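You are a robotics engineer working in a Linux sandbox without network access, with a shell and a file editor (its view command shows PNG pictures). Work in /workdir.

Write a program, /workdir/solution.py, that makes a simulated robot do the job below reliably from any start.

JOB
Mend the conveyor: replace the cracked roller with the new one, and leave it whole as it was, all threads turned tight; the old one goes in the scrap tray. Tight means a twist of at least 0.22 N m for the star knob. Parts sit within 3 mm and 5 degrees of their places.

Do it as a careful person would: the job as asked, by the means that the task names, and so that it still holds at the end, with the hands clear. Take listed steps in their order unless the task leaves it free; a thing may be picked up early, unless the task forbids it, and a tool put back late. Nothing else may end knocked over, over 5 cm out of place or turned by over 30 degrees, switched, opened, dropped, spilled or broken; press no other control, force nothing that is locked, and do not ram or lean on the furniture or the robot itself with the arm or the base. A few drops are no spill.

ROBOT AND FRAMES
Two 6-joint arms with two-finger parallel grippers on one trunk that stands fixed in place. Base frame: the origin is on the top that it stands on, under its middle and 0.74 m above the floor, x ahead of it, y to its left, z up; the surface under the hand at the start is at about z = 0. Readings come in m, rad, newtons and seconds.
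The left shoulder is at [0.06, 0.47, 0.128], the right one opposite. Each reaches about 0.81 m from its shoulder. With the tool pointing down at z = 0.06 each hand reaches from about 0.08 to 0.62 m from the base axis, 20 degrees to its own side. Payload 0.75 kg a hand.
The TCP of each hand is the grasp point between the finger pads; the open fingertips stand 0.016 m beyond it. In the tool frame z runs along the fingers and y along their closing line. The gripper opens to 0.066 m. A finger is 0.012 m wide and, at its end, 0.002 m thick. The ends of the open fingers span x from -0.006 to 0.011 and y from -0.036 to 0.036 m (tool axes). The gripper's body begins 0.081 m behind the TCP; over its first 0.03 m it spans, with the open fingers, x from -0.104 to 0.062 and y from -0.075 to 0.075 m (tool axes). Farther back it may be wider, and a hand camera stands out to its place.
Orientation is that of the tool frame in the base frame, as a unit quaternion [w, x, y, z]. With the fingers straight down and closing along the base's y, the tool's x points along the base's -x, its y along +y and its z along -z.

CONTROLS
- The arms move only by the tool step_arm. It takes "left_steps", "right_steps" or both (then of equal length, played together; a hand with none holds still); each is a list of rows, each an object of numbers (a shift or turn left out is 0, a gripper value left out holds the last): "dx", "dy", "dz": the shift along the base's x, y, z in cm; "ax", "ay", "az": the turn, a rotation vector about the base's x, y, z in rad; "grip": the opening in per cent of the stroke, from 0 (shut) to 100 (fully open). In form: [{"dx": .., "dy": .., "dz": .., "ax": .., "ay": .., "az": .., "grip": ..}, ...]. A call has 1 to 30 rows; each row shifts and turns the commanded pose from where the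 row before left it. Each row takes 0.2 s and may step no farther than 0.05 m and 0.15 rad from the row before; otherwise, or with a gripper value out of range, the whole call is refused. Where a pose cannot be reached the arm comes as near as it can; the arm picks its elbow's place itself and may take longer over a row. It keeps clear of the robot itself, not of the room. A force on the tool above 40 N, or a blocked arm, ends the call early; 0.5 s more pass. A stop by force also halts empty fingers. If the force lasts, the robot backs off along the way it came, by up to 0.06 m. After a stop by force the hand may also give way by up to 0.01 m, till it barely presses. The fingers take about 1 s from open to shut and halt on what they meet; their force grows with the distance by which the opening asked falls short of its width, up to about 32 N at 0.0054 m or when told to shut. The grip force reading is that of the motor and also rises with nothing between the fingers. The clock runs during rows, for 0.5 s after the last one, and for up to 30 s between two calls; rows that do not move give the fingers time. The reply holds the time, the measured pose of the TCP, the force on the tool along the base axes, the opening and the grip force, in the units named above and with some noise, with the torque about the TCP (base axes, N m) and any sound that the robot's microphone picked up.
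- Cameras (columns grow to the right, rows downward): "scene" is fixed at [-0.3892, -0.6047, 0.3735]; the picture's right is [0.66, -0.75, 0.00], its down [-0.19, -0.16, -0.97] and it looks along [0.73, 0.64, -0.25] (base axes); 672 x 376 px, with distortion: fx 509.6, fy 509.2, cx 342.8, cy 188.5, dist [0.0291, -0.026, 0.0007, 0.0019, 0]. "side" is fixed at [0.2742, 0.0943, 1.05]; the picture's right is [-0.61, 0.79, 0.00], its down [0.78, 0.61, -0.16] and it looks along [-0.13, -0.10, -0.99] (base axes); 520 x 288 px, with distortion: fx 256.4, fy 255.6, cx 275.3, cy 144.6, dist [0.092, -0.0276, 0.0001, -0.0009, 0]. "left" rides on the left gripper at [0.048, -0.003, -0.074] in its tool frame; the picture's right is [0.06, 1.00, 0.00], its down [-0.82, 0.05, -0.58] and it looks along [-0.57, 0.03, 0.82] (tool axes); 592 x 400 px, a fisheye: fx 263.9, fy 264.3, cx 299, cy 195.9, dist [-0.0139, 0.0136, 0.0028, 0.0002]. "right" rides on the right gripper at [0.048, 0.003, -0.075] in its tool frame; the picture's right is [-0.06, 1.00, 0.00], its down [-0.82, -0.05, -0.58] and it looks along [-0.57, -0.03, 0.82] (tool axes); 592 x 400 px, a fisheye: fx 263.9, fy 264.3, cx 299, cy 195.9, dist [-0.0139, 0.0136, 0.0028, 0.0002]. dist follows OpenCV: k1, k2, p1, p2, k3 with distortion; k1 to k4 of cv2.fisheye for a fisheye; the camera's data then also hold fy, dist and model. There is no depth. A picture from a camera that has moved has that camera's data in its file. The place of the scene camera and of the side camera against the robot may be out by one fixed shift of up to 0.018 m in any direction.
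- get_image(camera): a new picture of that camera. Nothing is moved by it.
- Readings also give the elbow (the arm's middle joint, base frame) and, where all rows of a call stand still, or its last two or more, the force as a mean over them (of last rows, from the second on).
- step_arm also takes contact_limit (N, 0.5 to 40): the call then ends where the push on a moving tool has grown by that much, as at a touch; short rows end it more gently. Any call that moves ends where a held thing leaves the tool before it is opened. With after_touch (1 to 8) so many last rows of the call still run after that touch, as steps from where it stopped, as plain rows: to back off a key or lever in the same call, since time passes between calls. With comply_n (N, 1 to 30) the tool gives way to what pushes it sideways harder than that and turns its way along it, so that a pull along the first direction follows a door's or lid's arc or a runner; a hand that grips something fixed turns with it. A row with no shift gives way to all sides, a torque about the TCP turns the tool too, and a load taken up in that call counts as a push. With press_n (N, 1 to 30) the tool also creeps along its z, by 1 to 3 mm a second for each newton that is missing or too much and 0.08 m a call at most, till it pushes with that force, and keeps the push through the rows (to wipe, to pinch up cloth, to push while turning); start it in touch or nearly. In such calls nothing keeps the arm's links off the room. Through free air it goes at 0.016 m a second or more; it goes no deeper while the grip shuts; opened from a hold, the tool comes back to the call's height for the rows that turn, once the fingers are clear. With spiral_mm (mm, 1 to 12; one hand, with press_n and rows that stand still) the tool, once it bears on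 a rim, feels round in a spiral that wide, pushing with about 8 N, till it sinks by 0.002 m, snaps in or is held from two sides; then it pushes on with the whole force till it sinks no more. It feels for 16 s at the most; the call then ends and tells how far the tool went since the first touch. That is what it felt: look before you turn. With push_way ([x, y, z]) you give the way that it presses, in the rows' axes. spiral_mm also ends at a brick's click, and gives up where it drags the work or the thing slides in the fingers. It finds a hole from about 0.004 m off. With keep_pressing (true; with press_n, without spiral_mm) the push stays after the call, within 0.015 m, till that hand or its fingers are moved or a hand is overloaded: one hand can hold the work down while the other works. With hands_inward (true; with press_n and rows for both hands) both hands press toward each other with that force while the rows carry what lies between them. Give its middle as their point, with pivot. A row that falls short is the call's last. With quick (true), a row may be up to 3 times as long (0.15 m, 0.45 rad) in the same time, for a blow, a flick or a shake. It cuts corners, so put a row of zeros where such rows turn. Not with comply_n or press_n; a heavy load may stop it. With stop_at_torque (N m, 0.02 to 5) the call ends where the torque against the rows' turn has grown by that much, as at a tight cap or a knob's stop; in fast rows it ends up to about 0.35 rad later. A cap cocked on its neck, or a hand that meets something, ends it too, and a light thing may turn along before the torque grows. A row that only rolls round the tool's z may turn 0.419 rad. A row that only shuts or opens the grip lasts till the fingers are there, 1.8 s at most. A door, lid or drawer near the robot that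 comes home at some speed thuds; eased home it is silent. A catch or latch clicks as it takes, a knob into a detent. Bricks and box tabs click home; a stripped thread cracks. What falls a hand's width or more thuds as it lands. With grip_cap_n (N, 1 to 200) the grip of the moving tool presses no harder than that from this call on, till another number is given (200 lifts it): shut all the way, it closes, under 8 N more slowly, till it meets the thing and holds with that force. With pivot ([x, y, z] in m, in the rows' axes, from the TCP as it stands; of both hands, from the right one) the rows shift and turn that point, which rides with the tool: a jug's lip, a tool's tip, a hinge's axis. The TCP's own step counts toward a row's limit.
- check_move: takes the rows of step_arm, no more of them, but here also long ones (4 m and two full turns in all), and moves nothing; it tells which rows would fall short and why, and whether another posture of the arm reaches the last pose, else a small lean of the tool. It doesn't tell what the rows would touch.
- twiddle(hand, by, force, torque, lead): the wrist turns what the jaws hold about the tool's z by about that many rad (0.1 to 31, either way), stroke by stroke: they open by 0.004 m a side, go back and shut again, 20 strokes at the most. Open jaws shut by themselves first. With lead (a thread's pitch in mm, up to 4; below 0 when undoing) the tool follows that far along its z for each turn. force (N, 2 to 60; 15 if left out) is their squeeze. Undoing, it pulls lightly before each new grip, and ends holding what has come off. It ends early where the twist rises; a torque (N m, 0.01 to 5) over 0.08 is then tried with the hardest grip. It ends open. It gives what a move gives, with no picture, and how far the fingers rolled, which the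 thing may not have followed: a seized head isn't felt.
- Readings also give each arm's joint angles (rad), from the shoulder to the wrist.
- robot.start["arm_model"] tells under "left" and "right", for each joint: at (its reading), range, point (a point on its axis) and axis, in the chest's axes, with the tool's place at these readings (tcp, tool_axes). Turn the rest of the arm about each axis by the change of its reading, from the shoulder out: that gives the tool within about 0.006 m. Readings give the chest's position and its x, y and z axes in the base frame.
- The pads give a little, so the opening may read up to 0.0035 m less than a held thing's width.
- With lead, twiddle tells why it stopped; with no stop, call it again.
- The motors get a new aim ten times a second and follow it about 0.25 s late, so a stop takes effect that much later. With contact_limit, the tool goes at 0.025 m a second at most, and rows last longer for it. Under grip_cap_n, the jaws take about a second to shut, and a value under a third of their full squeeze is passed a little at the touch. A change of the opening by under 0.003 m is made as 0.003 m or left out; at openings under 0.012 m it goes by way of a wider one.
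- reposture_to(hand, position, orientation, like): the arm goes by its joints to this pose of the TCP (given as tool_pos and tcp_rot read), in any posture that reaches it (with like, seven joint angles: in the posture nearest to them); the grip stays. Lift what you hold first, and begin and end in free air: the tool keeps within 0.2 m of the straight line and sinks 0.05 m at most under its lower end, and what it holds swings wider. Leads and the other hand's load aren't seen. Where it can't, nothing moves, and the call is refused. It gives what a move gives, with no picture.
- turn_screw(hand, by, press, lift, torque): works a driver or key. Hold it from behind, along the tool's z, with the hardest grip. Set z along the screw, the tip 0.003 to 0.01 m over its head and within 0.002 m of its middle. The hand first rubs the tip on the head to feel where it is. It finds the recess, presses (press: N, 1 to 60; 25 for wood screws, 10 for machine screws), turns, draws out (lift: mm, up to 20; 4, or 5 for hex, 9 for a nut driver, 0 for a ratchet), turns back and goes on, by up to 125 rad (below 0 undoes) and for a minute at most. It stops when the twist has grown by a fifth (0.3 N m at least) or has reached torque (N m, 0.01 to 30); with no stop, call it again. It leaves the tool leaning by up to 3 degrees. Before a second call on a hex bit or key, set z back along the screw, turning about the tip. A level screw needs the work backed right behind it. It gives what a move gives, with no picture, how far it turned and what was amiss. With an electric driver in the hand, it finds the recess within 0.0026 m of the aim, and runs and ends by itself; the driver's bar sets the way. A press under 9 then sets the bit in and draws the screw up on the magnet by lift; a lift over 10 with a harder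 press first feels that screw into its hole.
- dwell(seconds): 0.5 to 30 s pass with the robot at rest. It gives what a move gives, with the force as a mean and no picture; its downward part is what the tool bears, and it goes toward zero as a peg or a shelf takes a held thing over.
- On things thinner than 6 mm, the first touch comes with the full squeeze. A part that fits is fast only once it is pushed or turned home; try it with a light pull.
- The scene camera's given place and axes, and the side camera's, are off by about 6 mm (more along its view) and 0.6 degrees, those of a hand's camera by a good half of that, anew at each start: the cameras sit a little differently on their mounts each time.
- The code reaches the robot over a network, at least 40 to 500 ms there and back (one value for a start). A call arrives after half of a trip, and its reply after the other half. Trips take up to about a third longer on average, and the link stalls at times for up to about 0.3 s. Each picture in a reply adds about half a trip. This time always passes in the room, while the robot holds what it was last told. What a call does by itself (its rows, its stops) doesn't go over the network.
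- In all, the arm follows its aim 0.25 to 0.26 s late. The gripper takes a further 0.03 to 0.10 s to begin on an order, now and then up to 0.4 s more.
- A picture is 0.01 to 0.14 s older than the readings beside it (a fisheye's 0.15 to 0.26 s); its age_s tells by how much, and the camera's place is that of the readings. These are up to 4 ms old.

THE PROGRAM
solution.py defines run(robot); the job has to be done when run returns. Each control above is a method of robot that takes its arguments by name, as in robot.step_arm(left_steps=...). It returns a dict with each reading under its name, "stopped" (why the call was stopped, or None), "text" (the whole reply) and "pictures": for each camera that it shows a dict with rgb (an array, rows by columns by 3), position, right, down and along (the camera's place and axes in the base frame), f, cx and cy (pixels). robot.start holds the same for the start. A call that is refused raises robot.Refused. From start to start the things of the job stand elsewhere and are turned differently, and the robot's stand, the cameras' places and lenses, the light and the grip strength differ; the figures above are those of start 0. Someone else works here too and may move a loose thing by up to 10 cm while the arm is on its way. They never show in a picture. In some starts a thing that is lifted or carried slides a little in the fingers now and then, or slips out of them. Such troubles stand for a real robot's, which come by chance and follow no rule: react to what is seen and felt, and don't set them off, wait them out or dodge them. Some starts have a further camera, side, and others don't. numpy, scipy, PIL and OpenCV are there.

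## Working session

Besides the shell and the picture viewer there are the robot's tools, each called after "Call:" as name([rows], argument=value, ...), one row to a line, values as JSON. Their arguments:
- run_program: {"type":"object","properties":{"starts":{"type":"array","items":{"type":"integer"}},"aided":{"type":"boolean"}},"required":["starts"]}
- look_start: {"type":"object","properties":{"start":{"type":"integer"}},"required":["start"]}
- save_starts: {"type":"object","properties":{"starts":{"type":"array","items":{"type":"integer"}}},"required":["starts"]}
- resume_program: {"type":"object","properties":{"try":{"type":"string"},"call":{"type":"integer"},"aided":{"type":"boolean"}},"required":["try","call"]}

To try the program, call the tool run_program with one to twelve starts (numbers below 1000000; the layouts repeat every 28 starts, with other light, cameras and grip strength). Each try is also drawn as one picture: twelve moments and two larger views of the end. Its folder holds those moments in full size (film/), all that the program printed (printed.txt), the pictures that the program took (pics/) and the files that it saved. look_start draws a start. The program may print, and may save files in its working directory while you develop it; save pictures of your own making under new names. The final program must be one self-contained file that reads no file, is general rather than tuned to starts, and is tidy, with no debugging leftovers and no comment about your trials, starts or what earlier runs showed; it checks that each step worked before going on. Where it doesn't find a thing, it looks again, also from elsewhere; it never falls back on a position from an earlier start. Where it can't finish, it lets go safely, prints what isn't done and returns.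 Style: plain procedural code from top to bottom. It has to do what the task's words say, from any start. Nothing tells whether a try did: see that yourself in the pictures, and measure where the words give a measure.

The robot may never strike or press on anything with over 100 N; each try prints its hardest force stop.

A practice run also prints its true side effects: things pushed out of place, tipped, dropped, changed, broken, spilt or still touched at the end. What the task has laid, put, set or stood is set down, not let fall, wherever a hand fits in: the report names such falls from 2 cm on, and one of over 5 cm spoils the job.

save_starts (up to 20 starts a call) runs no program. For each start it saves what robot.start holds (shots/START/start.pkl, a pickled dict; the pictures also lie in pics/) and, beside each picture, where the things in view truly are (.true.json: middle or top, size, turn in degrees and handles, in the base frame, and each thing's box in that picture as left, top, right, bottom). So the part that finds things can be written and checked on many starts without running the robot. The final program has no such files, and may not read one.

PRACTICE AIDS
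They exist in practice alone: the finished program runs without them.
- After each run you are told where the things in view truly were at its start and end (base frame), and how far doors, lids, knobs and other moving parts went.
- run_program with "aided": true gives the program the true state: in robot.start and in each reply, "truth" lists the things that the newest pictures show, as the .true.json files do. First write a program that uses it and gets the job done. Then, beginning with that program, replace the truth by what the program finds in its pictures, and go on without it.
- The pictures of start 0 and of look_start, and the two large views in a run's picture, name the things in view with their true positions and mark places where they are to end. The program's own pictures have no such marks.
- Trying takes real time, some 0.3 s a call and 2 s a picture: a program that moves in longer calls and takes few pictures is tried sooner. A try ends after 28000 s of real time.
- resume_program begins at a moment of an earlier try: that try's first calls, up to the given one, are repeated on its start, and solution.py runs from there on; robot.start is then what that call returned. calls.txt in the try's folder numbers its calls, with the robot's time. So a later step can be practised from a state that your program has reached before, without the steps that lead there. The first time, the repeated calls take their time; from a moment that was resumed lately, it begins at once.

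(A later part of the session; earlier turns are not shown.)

View /workdir/v/k1.png

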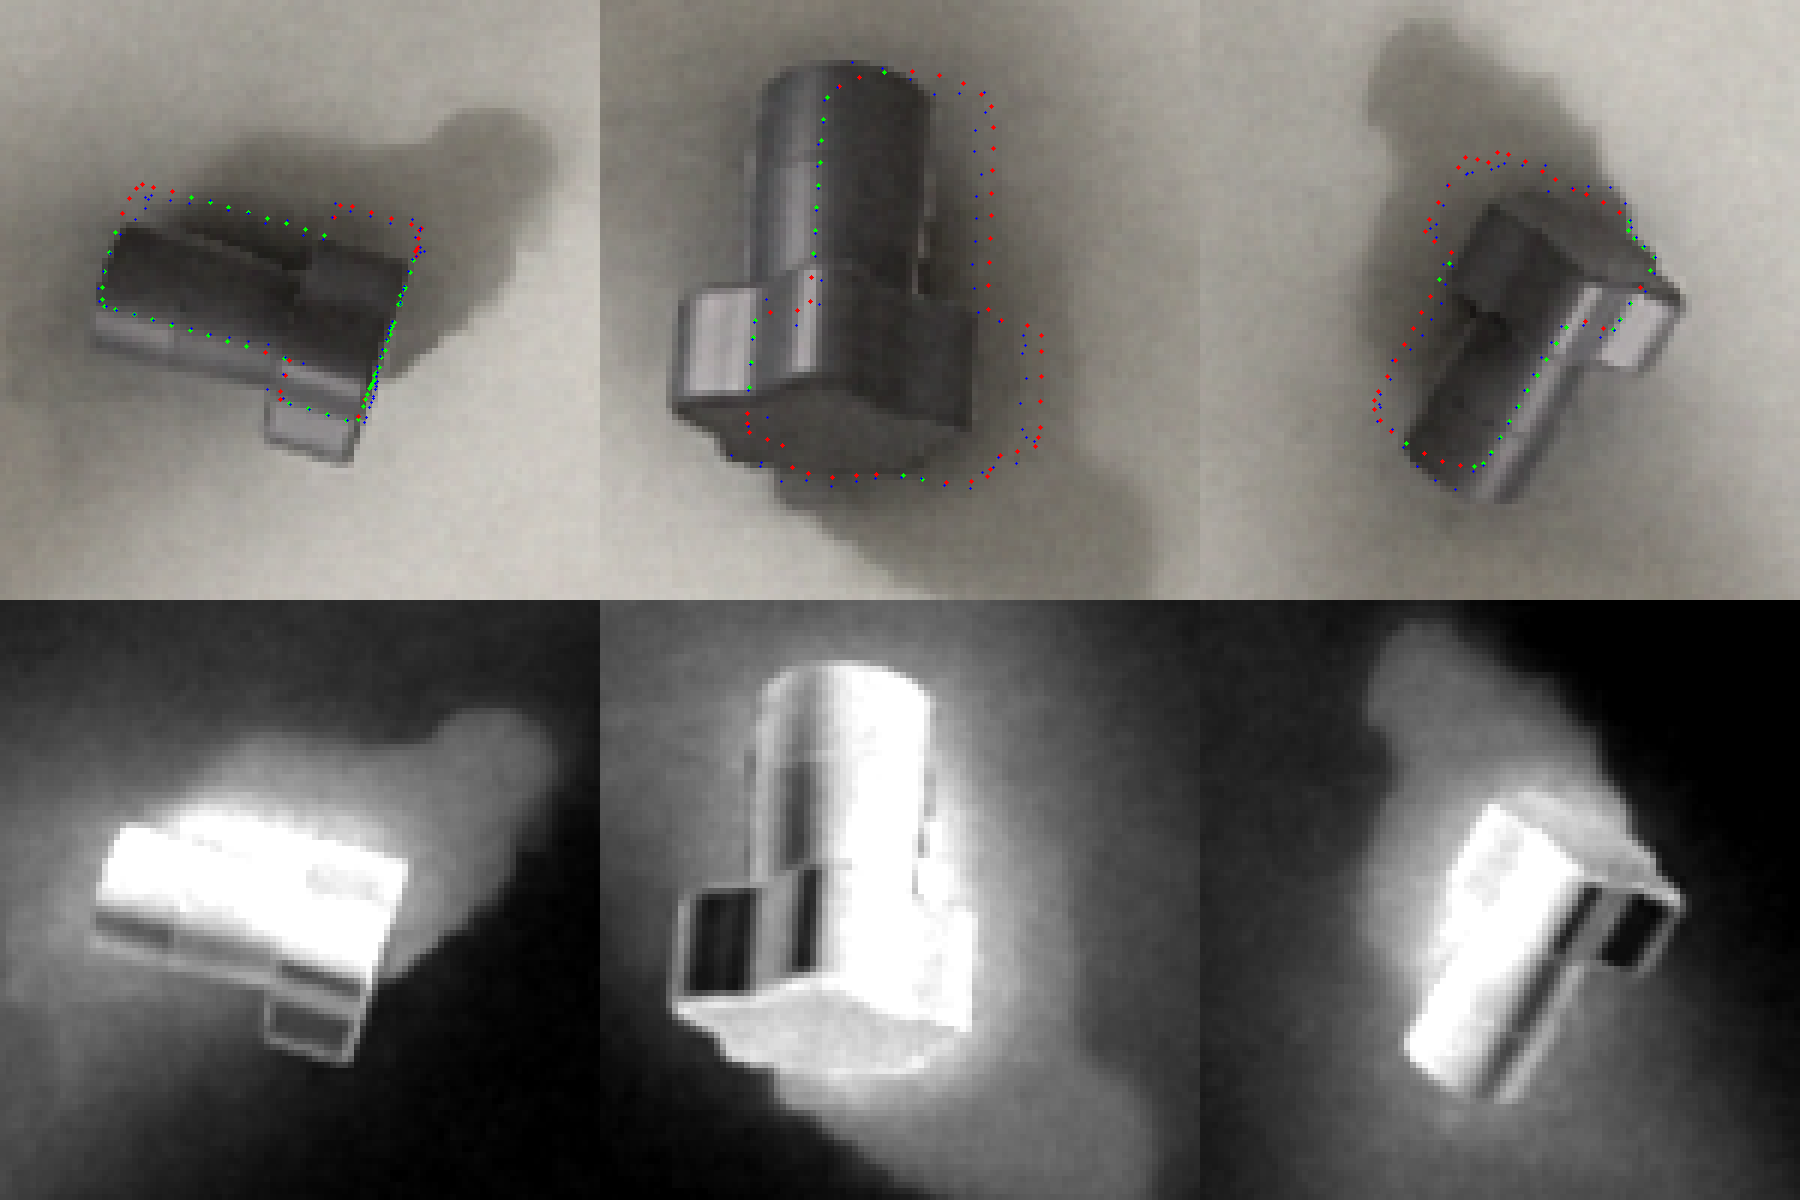

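```bash
cd /workdir && ls && wc -l src/p*.py && cat final.sh build.sh && cat src/p1.py
```

```text
T011.pkl
__pycache__
a.txt
b.txt
build.sh
cand.py
core0.py
dev.py
e.py
e1.py
e10.py
e11.py
e12.py
e2.py
e3.py
e4.py
e5.py
e6.py
e7.py
e8.py
e9.py
ed.py
explib.py
final.sh
fits.pkl
g1.py
g2.py
g3.py
g4.py
g5.py
g6.py
g7.py
gcases.pkl
k1.py
kin0.py
mkstate.py
mont.py
mot0.py
mounts.pkl
off.py
old
pics
runs
sh.py
shots
solution.py
src
start0
states
t1.py
t10.py
t11.py
t12.py
t13.py
t14.py
t15.py
t16.py
t17.py
t18.py
t19.py
t2.py
t20.py
t21.py
t22.py
t23.py
t24.py
t25.py
t26.py
t27.py
t28.py
t29.py
t3.py
t30.py
t31.py
t32.py
t33.py
t34.py
t35.py
t36.py
t37.py
t38.py
t39.py
t4.py
t40.py
t41.py
t5.py
t50.py
t6.py
t7.py
t8.py
t9.py
tab.py
tab2.py
tr.py
track.pkl
tt.sh
v
wrap.py
  221 src/p1.py
  232 src/p2.py
  205 src/p3.py
 1172 src/p4.py
 1830 total
#!/bin/bash
# writes the single final file
cd /workdir/src
cat p1.py p2.py p3.py p4.py | grep -v "# DEV$" | python3 -c "
import sys,re
s=sys.stdin.read()
s=re.sub(r'\n+(# -{60,} )',r'\n\n\n\1',s)
sys.stdout.write(s)" > ../${1:-solution.py}
cd ..; python3 -m py_compile ${1:-solution.py}; awk 'length>120' ${1:-solution.py}; grep -n "note(\|mm(\|deg(\|open(" ${1:-solution.py}; python3 -m pyflakes ${1:-solution.py} 2>&1 | head; wc -l ${1:-solution.py}
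#!/bin/bash
# build.sh last.py [try call]
cd /workdir/src
cat p1.py p2.py p3.py $1 devlib.py > ../solution.py
if [ -n "$2" ]; then sed -i "s/^RESUME=None/RESUME=('$2',$3)/" ../solution.py; fi
python3 -m py_compile ../solution.py
"""Mend the conveyor: knobs and guides off, the rollers swapped, guides and knobs on again.

Things are modelled as boxes and rods. They are found by their colour in the hand cameras and then
measured by fitting the model's outline. Fitting the conveyor also tells where the hand truly is.
Lengths are in m, angles in rad; poses are 4 x 4 matrices.
"""
from contextlib import suppress
from types import SimpleNamespace

import cv2
import numpy as np
from scipy.spatial.transform import Rotation

cv2.setNumThreads(1)


# ---------------------------------------------------------------- poses and solids

def turn(v):
    return cv2.Rodrigues(np.array(v, float))[0]


def turn_of(R):
    return Rotation.from_matrix(R).as_rotvec()


def frame(p=(0, 0, 0), R=np.eye(3)):
    T = np.eye(4)
    T[:3, :3], T[:3, 3] = R, p
    return T


def level(p, yaw=0.):
    return frame(p, turn([0, 0, yaw]))


def down(p, yaw=0.):
    """A tool pose with the fingers straight down."""
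    return level(p, yaw) @ np.diag([-1., 1, -1, 1])


def raised(T, dz):
    return frame([0, 0, dz]) @ T


def turned(v, pivot):
    R = turn(v)
    return frame(pivot - R @ pivot, R)


def inv(T):
    return frame(-T[:3, :3].T @ T[:3, 3], T[:3, :3].T)


def put(T, P):
    return np.asarray(P) @ T[:3, :3].T + T[:3, 3]


def apart(A, B):
    """The shift and the turn that lead from pose A to pose B."""
    return np.r_[B[:3, 3] - A[:3, 3], turn_of(B[:3, :3] @ A[:3, :3].T)]


def between(A, B, share):
    d = apart(A, B) * share
    return frame(A[:3, 3] + d[:3], turn(d[3:]) @ A[:3, :3])


def heading(T):
    return np.arctan2(T[1, 0], T[0, 0])


def length(v):
    return np.linalg.norm(v, axis=-1)


def unit(v):
    return v / np.maximum(length(v), 1e-12)[..., None]


def ramp(x, zero, one):
    return np.clip((x - zero) / (one - zero), 0, 1)


NONE, GREY, BLUE, WARM, RED, DARK, YELLOW, BROWN = range(8)


def box(low, high, colour=GREY):
    low, high = np.array(low, float), np.array(high, float)
    return 'box', frame((low + high) / 2), abs(high - low) / 2, colour


def rod(a, b, radius, colour=GREY):
    a, b = np.array(a, float), np.array(b, float)
    R = Rotation.align_vectors([unit(b - a)], [[0, 0, 1]])[0].as_matrix()
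    return 'rod', frame((a + b) / 2, R), np.array([radius, radius, length(b - a) / 2]), colour


def moved(T, solids):
    return [(kind, T @ F, half, colour) for kind, F, half, colour in solids]


def clearance(P, solids):
    """The distance of each point from the nearest solid, below zero inside one."""
    nearest = np.ones(P.shape[:-1])
    for kind, F, half, _ in solids:
        p = abs(put(inv(F), P))
        if kind == 'box':
            d = p - half
        else:
            d = np.stack([length(p[..., :2]), p[..., 2]], -1) - half[1:]
        nearest = np.minimum(nearest, length(np.maximum(d, 0)) + np.minimum(d.max(-1), 0))
    return nearest


def cast(solids, rays):
    """The depth and the colour that each ray from the origin meets first."""
    depth, met = np.full(len(rays), np.inf), np.full(len(rays), NONE)
    for kind, F, half, colour in solids:
        o, d = inv(F)[:3, 3], rays @ F[:3, :3]
        d = np.where(abs(d) < 1e-9, 1e-9, d)
        a, b = (-half - o) / d, (half - o) / d
        near, far = np.minimum(a, b), np.maximum(a, b)
        if kind == 'box':
            enter, leave = near.max(1), far.min(1)
        else:
            a, b = d[:, 0] ** 2 + d[:, 1] ** 2, d[:, :2] @ o[:2]
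            square = b * b - a * (o[:2] @ o[:2] - half[0] ** 2)
            root = np.sqrt(np.maximum(square, 0))
            enter = np.where(square > 0, np.maximum((-b - root) / a, near[:, 2]), np.inf)
            leave = np.minimum((-b + root) / a, far[:, 2])
        hit = (enter < leave) & (enter > 0) & (enter < depth)
        depth[hit], met[hit] = enter[hit], colour
    return depth, met


def outline(solids, pitch):
    """Points, directions and colours along the solids' edges, as seen from the origin."""
    points, ways, shades = [], [], []
    for kind, F, half, colour in solids:
        p, t, lines = [], [], []
        if kind == 'box':
            lines = [(np.roll([0, a, b], axis) * half, axis) for axis in range(3) for a in (-1, 1) for b in (-1, 1)]
        else:
            o = inv(F)[:3, 3]
            if length(o[:2]) > 1.02 * half[0]:
                sides = np.arctan2(o[1], o[0]) + np.array([-1, 1]) * np.arccos(half[0] / length(o[:2]))
                lines = [(np.array([np.cos(a), np.sin(a), 0]) * half, 2) for a in sides]
            a = np.linspace(0, 2 * np.pi, max(8, int(2 * np.pi * half[0] / pitch)), endpoint=False)
            for end in (-1, 1):
                p.append(np.column_stack([np.cos(a), np.sin(a), end + 0 * a]) * half)
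                t.append(np.column_stack([-np.sin(a), np.cos(a), 0 * a]))
        for middle, axis in lines:
            n, way = max(1, int(2 * half[axis] / pitch)), np.eye(3)[axis]
            p.append(middle + ((np.arange(n)[:, None] + .5) / n * 2 - 1) * half[axis] * way)
            t.append(np.tile(way, (n, 1)))
        points.append(put(F, np.vstack(p)))
        ways.append(np.vstack(t) @ F[:3, :3].T)
        shades.append(np.full(len(points[-1]), colour))
    return np.vstack(points), np.vstack(ways), np.concatenate(shades)


# ---------------------------------------------------------------- the parts

# The conveyor's frame: origin on the table under its middle, the rollers along x.
WALL_TOP, FLANGE_TOP, AXLE_HEIGHT, STUD_TOP = .050, .054, .046, .066
STUD_X, UPRIGHT_X = .072, .057
SLOTS = (-.09, -.03, .03, .09)
ROLLER_RADIUS, KNOB_HEIGHT = .016, .042
THREAD_PITCH, KNOB_TWIST = .001, .34

FRAME = [box([s * .055, -.125, 0], [s * .085, .125, WALL_TOP]) for s in (-1, 1)] \
    + [rod([s * STUD_X, 0, WALL_TOP], [s * STUD_X, 0, STUD_TOP], .003) for s in (-1, 1)] \
    + [box([-.014, -.152, 0], [.014, .152, .005], NONE)]
# A guide: origin under the middle of its upright, x along it, the flange towards -y. The rods are the stud's hole.
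HOLE = np.array([0, -.015, .004])
GUIDE = [box([-.125, -.028, 0], [.125, .002, .004], BLUE), box([-.125, -.002, 0], [.125, .002, .026], BLUE),
         rod(HOLE - [0, 0, .001], HOLE, .0035, BLUE), rod(HOLE - [0, 0, .001], HOLE + [0, 0, .00002], .0035)]
# A guide that lies on its upright, in a frame on the table under the upright's edge.
TOPPLED = frame([0, -.026, .002], turn([-np.pi / 2, 0, 0]))
# A guide that stands on both its edges like a tent, over the same middle line.
TENT_ROLL = 2.44
TENTED = frame([0, -.0145, .0212], turn([TENT_ROLL, 0, 0]))
# A guide's middle, and points along its long edges as counted from there.
GUIDE_MIDDLE = np.array([0, -.013, .013])
GUIDE_EDGES = np.array([[x, y, z] for x in np.linspace(-.125, .125, 40)
                        for y, z in ((.015, -.013), (.015, .013), (-.015, -.013))])
# A roller: origin in its middle, x along it.
ROLLER = [rod([-.0502, 0, 0], [.0502, 0, 0], .0159, WARM), rod([-.064, 0, 0], [.064, 0, 0], .004)]
# A knob: origin under its hub.
KNOB = [rod([0, 0, 0], [0, 0, .030], .010, DARK), rod([0, 0, .030], [0, 0, KNOB_HEIGHT], .0124, DARK)] \
    + [moved(level([0, 0, 0], a), [rod([.0115, 0, .030], [.0115, 0, KNOB_HEIGHT], .0049, DARK)])[0]
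       for a in np.arange(5) * 2 * np.pi / 5]
TRAY_FLOOR = .004
TRAY = [box([-.09, -.05, 0], [.09, .05, TRAY_FLOOR], RED)] \
    + [box([s * .087, -.05, 0], [s * .09, .05, .035], RED) for s in (-1, 1)] \
    + [box([-.09, s * .047, 0], [.09, s * .05, .035], RED) for s in (-1, 1)]
CRADLE = [box([-.04, -.03, 0], [.04, .03, .005], BROWN), box([-.04, -.02, 0], [.04, .02, .011], BROWN)]


def tipped(angle):
    """The pose of a knob that is tipped over this far, in a frame on the table under its middle."""
    height = max(r * np.sin(angle) - h * np.cos(angle) for r, h in ((.01, -.0257), (.0142, .0163)))
    return frame([0, 0, height], turn([0, angle, 0])) @ level([0, 0, -.0257], np.pi)


def guide_seat(side):
    return level([side * UPRIGHT_X, 0, WALL_TOP], side * np.pi / 2)


def knob_seat(side):
    return level([side * STUD_X, 0, FLANGE_TOP])


def roller_seat(y):
    return level([0, y, AXLE_HEIGHT])


WHOLE = FRAME + [s for side in (-1, 1) for s in moved(guide_seat(side), GUIDE) + moved(knob_seat(side), KNOB)] \
    + [s for y in SLOTS for s in moved(roller_seat(y), ROLLER)]
```

```bash
cd /workdir && cat src/p2.py
```

```text
# ---------------------------------------------------------------- pictures

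# The outline of a finger's face that the hand camera sees, in the tool frame, with the jaws shut.
FINGER = np.array([[16.87, 18.63, -23.06], [8.88, .58, 17.48], [-.67, -.08, 15.73], [-27.17, 7.29, -56.73]]) / 1000
CELL = .004
GRID = np.stack(np.meshgrid(np.arange(-.28, .72, CELL), np.arange(-.72, .72, CELL), indexing='ij'), -1)


def camera_frame(pic):
    U, _, V = np.linalg.svd(np.column_stack([pic['right'], pic['down'], pic['along']]))
    return frame(pic['position'], U @ V)


def project(pic, P):
    """Points in a hand camera's frame to pixels."""
    k, r = pic['dist'], np.maximum(length(P[..., :2]), 1e-9)
    a = np.arctan2(r, P[..., 2])
    bent = a * (1 + k[0] * a ** 2 + k[1] * a ** 4 + k[2] * a ** 6 + k[3] * a ** 8)
    return P[..., :2] * (bent / r)[..., None] * [pic['f'], pic['fy']] + [pic['cx'], pic['cy']]


def rays(pic, uv):
    scale = np.array([pic['f'], pic['fy']])
    guess = (uv - [pic['cx'], pic['cy']]) / scale
    for _ in range(4):
        a = np.maximum(length(guess), 1e-9)[..., None]
        ray = np.concatenate([guess * np.sin(a) / a, np.cos(a)], -1)
        guess = guess + (uv - project(pic, ray)) / scale
    return ray


def sample(image, uv, border=cv2.BORDER_REPLICATE):
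    at = uv.astype(np.float32).reshape(len(uv), -1, 2)
    return cv2.remap(image, at, None, cv2.INTER_LINEAR, borderMode=border).reshape(uv.shape[:-1] + image.shape[2:])


def in_sight(pic, uv):
    return sample(pic['sight'], uv, cv2.BORDER_CONSTANT) == 255


def across(pic, P, ways):
    """Where edge points fall in the picture, and the edges' normals there."""
    uv = project(pic, P)
    t = unit(project(pic, P + 1e-4 * ways) - uv)
    return uv, np.column_stack([-t[:, 1], t[:, 0]])


def prepare(pic, mount, gap):
    """Adds a white-balanced image, its brightness, and the part that the fingers leave in sight."""
    rgb = pic['rgb'].astype(np.float32)
    some = rgb[::3, ::3].reshape(-1, 3)
    grey = some[(some.max(1) > 60) & (some.max(1) < 250) & (some.min(1) > .72 * some.max(1))]
    gain = 1 / np.median(grey / grey.mean(1, keepdims=True), 0) if len(grey) > 50 else np.ones(3)
    height, width = rgb.shape[:2]
    sight = np.zeros((height, width), np.uint8)
    cv2.circle(sight, (round(pic['cx']), round(pic['cy'])), width // 2 - 6, 255, -1)
    jaw = np.vstack([[.035, .15, -.04], [.03, .045, -.037], [.026, .012, -.04], FINGER,
                     [-.03, .008, -.08], [-.03, .1, -.12]])
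    finger = np.vstack([FINGER[0] + .45 * (FINGER[0] - FINGER[1]), FINGER[1:]])
    for side in (-1, 1):
        for corners, closing in ((jaw, [[width / 2 + side * width, 2 * height]]), (finger, np.zeros((0, 2)))):
            P = (corners + [0, gap / 2, 0]) * [1, side, 1]
            uv = project(pic, put(inv(mount), np.vstack([np.linspace(a, b, 8) for a, b in zip(P, P[1:])])))
            cv2.fillPoly(sight, [np.round(np.vstack([uv, closing])).astype(np.int32)], 0)
    sight[-30:] = 0
    return dict(pic, image=cv2.GaussianBlur(rgb * gain.astype(np.float32), (0, 0), .5),
                bright=float(np.percentile(rgb.max(2), 80)), sight=cv2.erode(sight, np.ones((7, 7), np.uint8)))


def colours(pic, rgb):
    """How far each pixel has each colour, from 0 to about 1."""
    r, g, b = rgb[..., 0], rgb[..., 1], rgb[..., 2]
    has = np.zeros(rgb.shape[:-1] + (8,), np.float32)
    rich, hue = (r - b) / (r + b + 30), (r - g) / np.maximum(r - b, 1)
    # Colours pale as the red channel nears its limit.
    warmth = rich * (1 + 1.5 * ramp(r, 200, 245))
    has[..., BLUE] = ramp(-rich, .04, .2)
    has[..., WARM] = ramp(warmth, .08, .4) * ramp(hue, .85, .7)
    has[..., RED] = ramp(warmth, .1, .25) * ramp(hue, .7, .85)
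    has[..., YELLOW] = ramp(warmth, .1, .25) * ramp(hue, .38, .28)
    has[..., BROWN] = ramp(warmth, .1, .2) * ramp(hue, .28, .38) * ramp(hue, .85, .7)
    has[..., DARK] = 1.6 * ramp(np.log((rgb.max(-1) + 5) / pic['bright']), 0, -2) * ramp(abs(rich), .3, .12)
    return has


def find_mount(pic, given, gap):
    """Where the camera truly sits in the tool frame, from the fingers' outline in its picture."""
    P, ways = [], []
    for side in (-1, 1):
        corners = (FINGER + [0, gap / 2, 0]) * [1, side, 1]
        for a, b, shares in zip(corners, corners[1:], ((.15, .93, 12), (.3, .7, 3), (.05, .85, 14))):
            P.append(a + np.linspace(*shares)[:, None] * (b - a))
            ways.append(np.tile(-side * unit(b - a), (shares[2], 1)))
    P, ways, x = np.vstack(P), np.vstack(ways), np.zeros(6)
    grey = pic['rgb'].max(2).astype(np.float32)
    bright = np.percentile(grey, 75)

    def mount(x):
        return frame(given[:3, 3] + .004 * x[:3], turn(.005 * x[3:]) @ given[:3, :3])

    def misses(x):
        return ((project(pic, put(inv(mount(x)), P)) - seen) * normal).sum(1)

    for reach in (30, 20, 10, 5, 3):
        T = inv(mount(x))
        uv, normal = across(pic, put(T, P), ways @ T[:3, :3].T)
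        steps = np.arange(-reach - 4, reach + 4.01, .5)
        profile = sample(grey, uv[:, None] + steps[:, None] * normal[:, None])
        outer, inner = profile[:, :-8], profile[:, 8:]
        drop = np.log((outer + 15) / (inner + 15)) * ramp(inner / bright, .8, .5) * ramp(outer / bright, .4, .7)
        window = np.clip(drop.argmax(1)[:, None] + np.arange(-2, 11), 0, len(steps) - 1)
        slope = np.maximum(-np.diff(np.take_along_axis(profile, window, 1)), 0) ** 2
        seen = uv + ((slope * (steps[window][:, :-1] + .25)).sum(1) / (slope.sum(1) + 1e-9))[:, None] * normal
        for _ in range(5):
            x = descend(misses, x, 4 * (drop.max(1) > .2) / (1 + (6 * misses(x) / reach) ** 2))
    return mount(x) if np.mean(abs(misses(x)) < .7) > .5 else given


def descend(misses, x, weights):
    """One least-squares step, with x held lightly to zero."""
    r = misses(x)
    J = np.column_stack([(misses(x + e) - r) / 1e-3 for e in np.eye(len(x)) * 1e-3])
    return x - np.linalg.solve(J.T @ (J * weights[:, None]) + np.eye(len(x)), J.T @ (weights * r) + x)


def visible_edges(pic, solids, others, shades, pitch):
    """The points of the solids' outline at which one of these colours ends, with inward normals."""
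    P, ways, inside = outline([s for s in solids if s[3] in shades], pitch)
    uv, normal = across(pic, P, ways)
    keep = in_sight(pic, uv) & in_sight(pic, uv + 3 * normal) & in_sight(pic, uv - 3 * normal)
    keep &= cast(solids + others, unit(P))[0] > length(P) - .0008
    P, uv, normal, inside = P[keep], uv[keep], normal[keep], inside[keep]
    met = np.array([cast(solids + others, rays(pic, uv + s * normal))[1] for s in (-3, -.3, .3, 3)])
    backwards = met[2] != inside
    normal[backwards], met[:, backwards] = -normal[backwards], met[::-1, backwards]
    keep = (met[2:] == inside).all(0) & (met[:2] != inside).all(0)
    return P[keep], uv[keep], normal[keep], inside[keep], met[1, keep]


def seek(pic, uv, normal, inside, outside, reach):
    """Finds the change of colour along each normal; gives its place and how plain it is."""
    steps = np.arange(-reach - 3, reach + 3.01, .5)
    at = uv[:, None] + steps[:, None] * normal[:, None]
    along = np.column_stack([-normal[:, 1], normal[:, 0]])[:, None]
    rgb = sum(sample(pic['image'], at + s * along) for s in (-1, 0, 1)) / 3
    has, each, n = colours(pic, rgb), np.arange(len(uv)), len(steps) - 12
    lead = has[each, :, inside] - has[each, :, outside]
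    rise = sum(lead[:, 6 + a:6 + a + n] - lead[:, 6 - a:6 - a + n] for a in (1, 2, 4, 6)) / 4
    rise *= ramp(has[each, :, inside][:, 11:11 + n], .1, .45) * in_sight(pic, at[:, 6:-6])
    best = (rise * (1 - .25 * (steps[6:-6] / reach) ** 2)).argmax(1)
    window = best[:, None] + np.arange(13)
    piece = rgb[each[:, None], window]
    change = piece[:, -2:].mean(1) - piece[:, :2].mean(1)
    slope = np.maximum((np.diff(piece, axis=1) * change[:, None]).sum(2), 0) ** 2
    offset = (slope * (steps[window][:, :-1] + .25)).sum(1) / (slope.sum(1) + 1e-9)
    return uv + offset[:, None] * normal, ramp(rise[each, best], .1, .3)


def fit(pic, T, solids, others, spread, pivot=None, reaches=(12, 6, 3, 2), shades=None):
    """Fits a model's outline to the picture. T, the others and the pivot are in the camera's frame.

    spread says how far T may be off along and about its own axes. Gives the pose, the number of
    outline points that were met, and their share of those in sight.
    """
    pivot = T[:3, 3] if pivot is None else pivot
    axes = np.kron(np.eye(2), T[:3, :3]) * spread
    shades = shades or [solids[0][3]]
    pitch = np.clip(length(T[:3, 3]) / 60, .001, .003) if DARK in shades else .003

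    def change(x):
        d = axes @ x
        return frame(d[:3]) @ turned(d[3:], pivot)

    def misses(x):
        return ((project(pic, put(change(x), P)) - seen) * normal).sum(1)

    x = np.zeros(6)
    for reach in reaches:
        P, uv, normal, inside, outside = visible_edges(pic, moved(change(x) @ T, solids), others, shades, pitch)
        if len(P) < 8:
            return T, 0, 0.
        P = put(inv(change(x)), P)
        seen, plain = seek(pic, uv, normal, inside, outside, reach)
        for scale in np.array([.5, .35, .25, .2, .2]) * reach:
            x = descend(misses, x, plain / (1 + (misses(x) / scale) ** 2) ** 2 / max(1., scale) ** 2 / 2)
    met = (plain > .3) & (abs(misses(x)) < 1.2)
    pic['debug'] = dict(uv=project(pic, put(change(x), P)), seen=seen, met=met, r=misses(x), P=put(inv(T), P))  # DEV
    return change(x) @ T, int(met.sum()), met.mean()


def slid_to_hole(pic, T):
    """A guide's pose in the camera's frame, slid along the guide to where its stud's hole is seen, if it is."""
    places, angles = np.arange(-.07, .07, .0005), np.arange(16) * np.pi / 8
    ring, blue = np.column_stack([np.cos(angles), np.sin(angles), 0 * angles]), []
    for radius in (.002, .0055):
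        uv = project(pic, put(T, HOLE + places[:, None, None] * [1, 0, 0] + radius * ring))
        seen = in_sight(pic, uv)
        share = (colours(pic, sample(pic['image'], uv))[..., BLUE] * seen).sum(1) / np.maximum(seen.sum(1), 1)
        blue.append(np.where(seen.sum(1) > 3, share, np.nan))
    scores = np.nan_to_num(blue[1] - blue[0]) - 2 * abs(places)
    pic['hole'] = np.round([scores.max(), 1000 * places[scores > scores.max() - .05].mean()], 2).tolist()  # DEV
    return T @ frame([places[scores > scores.max() - .05].mean(), 0, 0]) if scores.max() > .35 else T


def table_view(pic, height, hidden_by=()):
    """The colours on a level plane, cell by cell of GRID, and which cells are in sight."""
    P = put(inv(pic['frame']), np.dstack([GRID, np.full(GRID.shape[:2], height)]))
    uv = project(pic, P)
    seen = in_sight(pic, uv) & (P[..., 2] > 0) & (length(P) < 2.2 * (pic['frame'][2, 3] - height))
    seen[seen] = cast(moved(inv(pic['frame']), hidden_by), unit(P[seen]))[1] == NONE
    return colours(pic, sample(pic['image'], uv)) * seen[..., None], seen


def match(view, solids, shades, yaws):
    """How well the solids, seen from above, match the view with their origin at each cell.

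    shades maps the solids' colours to the colours to look for. Gives the best score and its yaw.
    """
    n = int(max(length(F[:2, 3]) + length(half) for _, F, half, _ in solids) / CELL) + 5
    cells = np.mgrid[-n:n + 1, -n:n + 1].reshape(2, -1).T * CELL
    met = cast(moved(frame([0, 0, -9]), solids), unit(np.c_[cells, np.full(len(cells), -9.)]))[1]
    scores = np.zeros((len(yaws),) + view.shape[:2], np.float32)
    for own, sought in shades.items():
        body = (met == own).reshape(2 * n + 1, -1).astype(np.float32)
        rim = cv2.dilate(body, np.ones((9, 9))) - cv2.dilate(body, np.ones((3, 3)))
        stencil, plane = (body / body.sum() - rim / rim.sum()) / len(shades), view[..., sought].copy()
        for score, yaw in zip(scores, yaws):
            spin = cv2.getRotationMatrix2D((n, n), np.degrees(yaw), 1)
            score += cv2.filter2D(plane, -1, cv2.warpAffine(stencil, spin, body.shape), borderType=cv2.BORDER_CONSTANT)
    return scores.max(0), np.array(yaws)[scores.argmax(0)]
```

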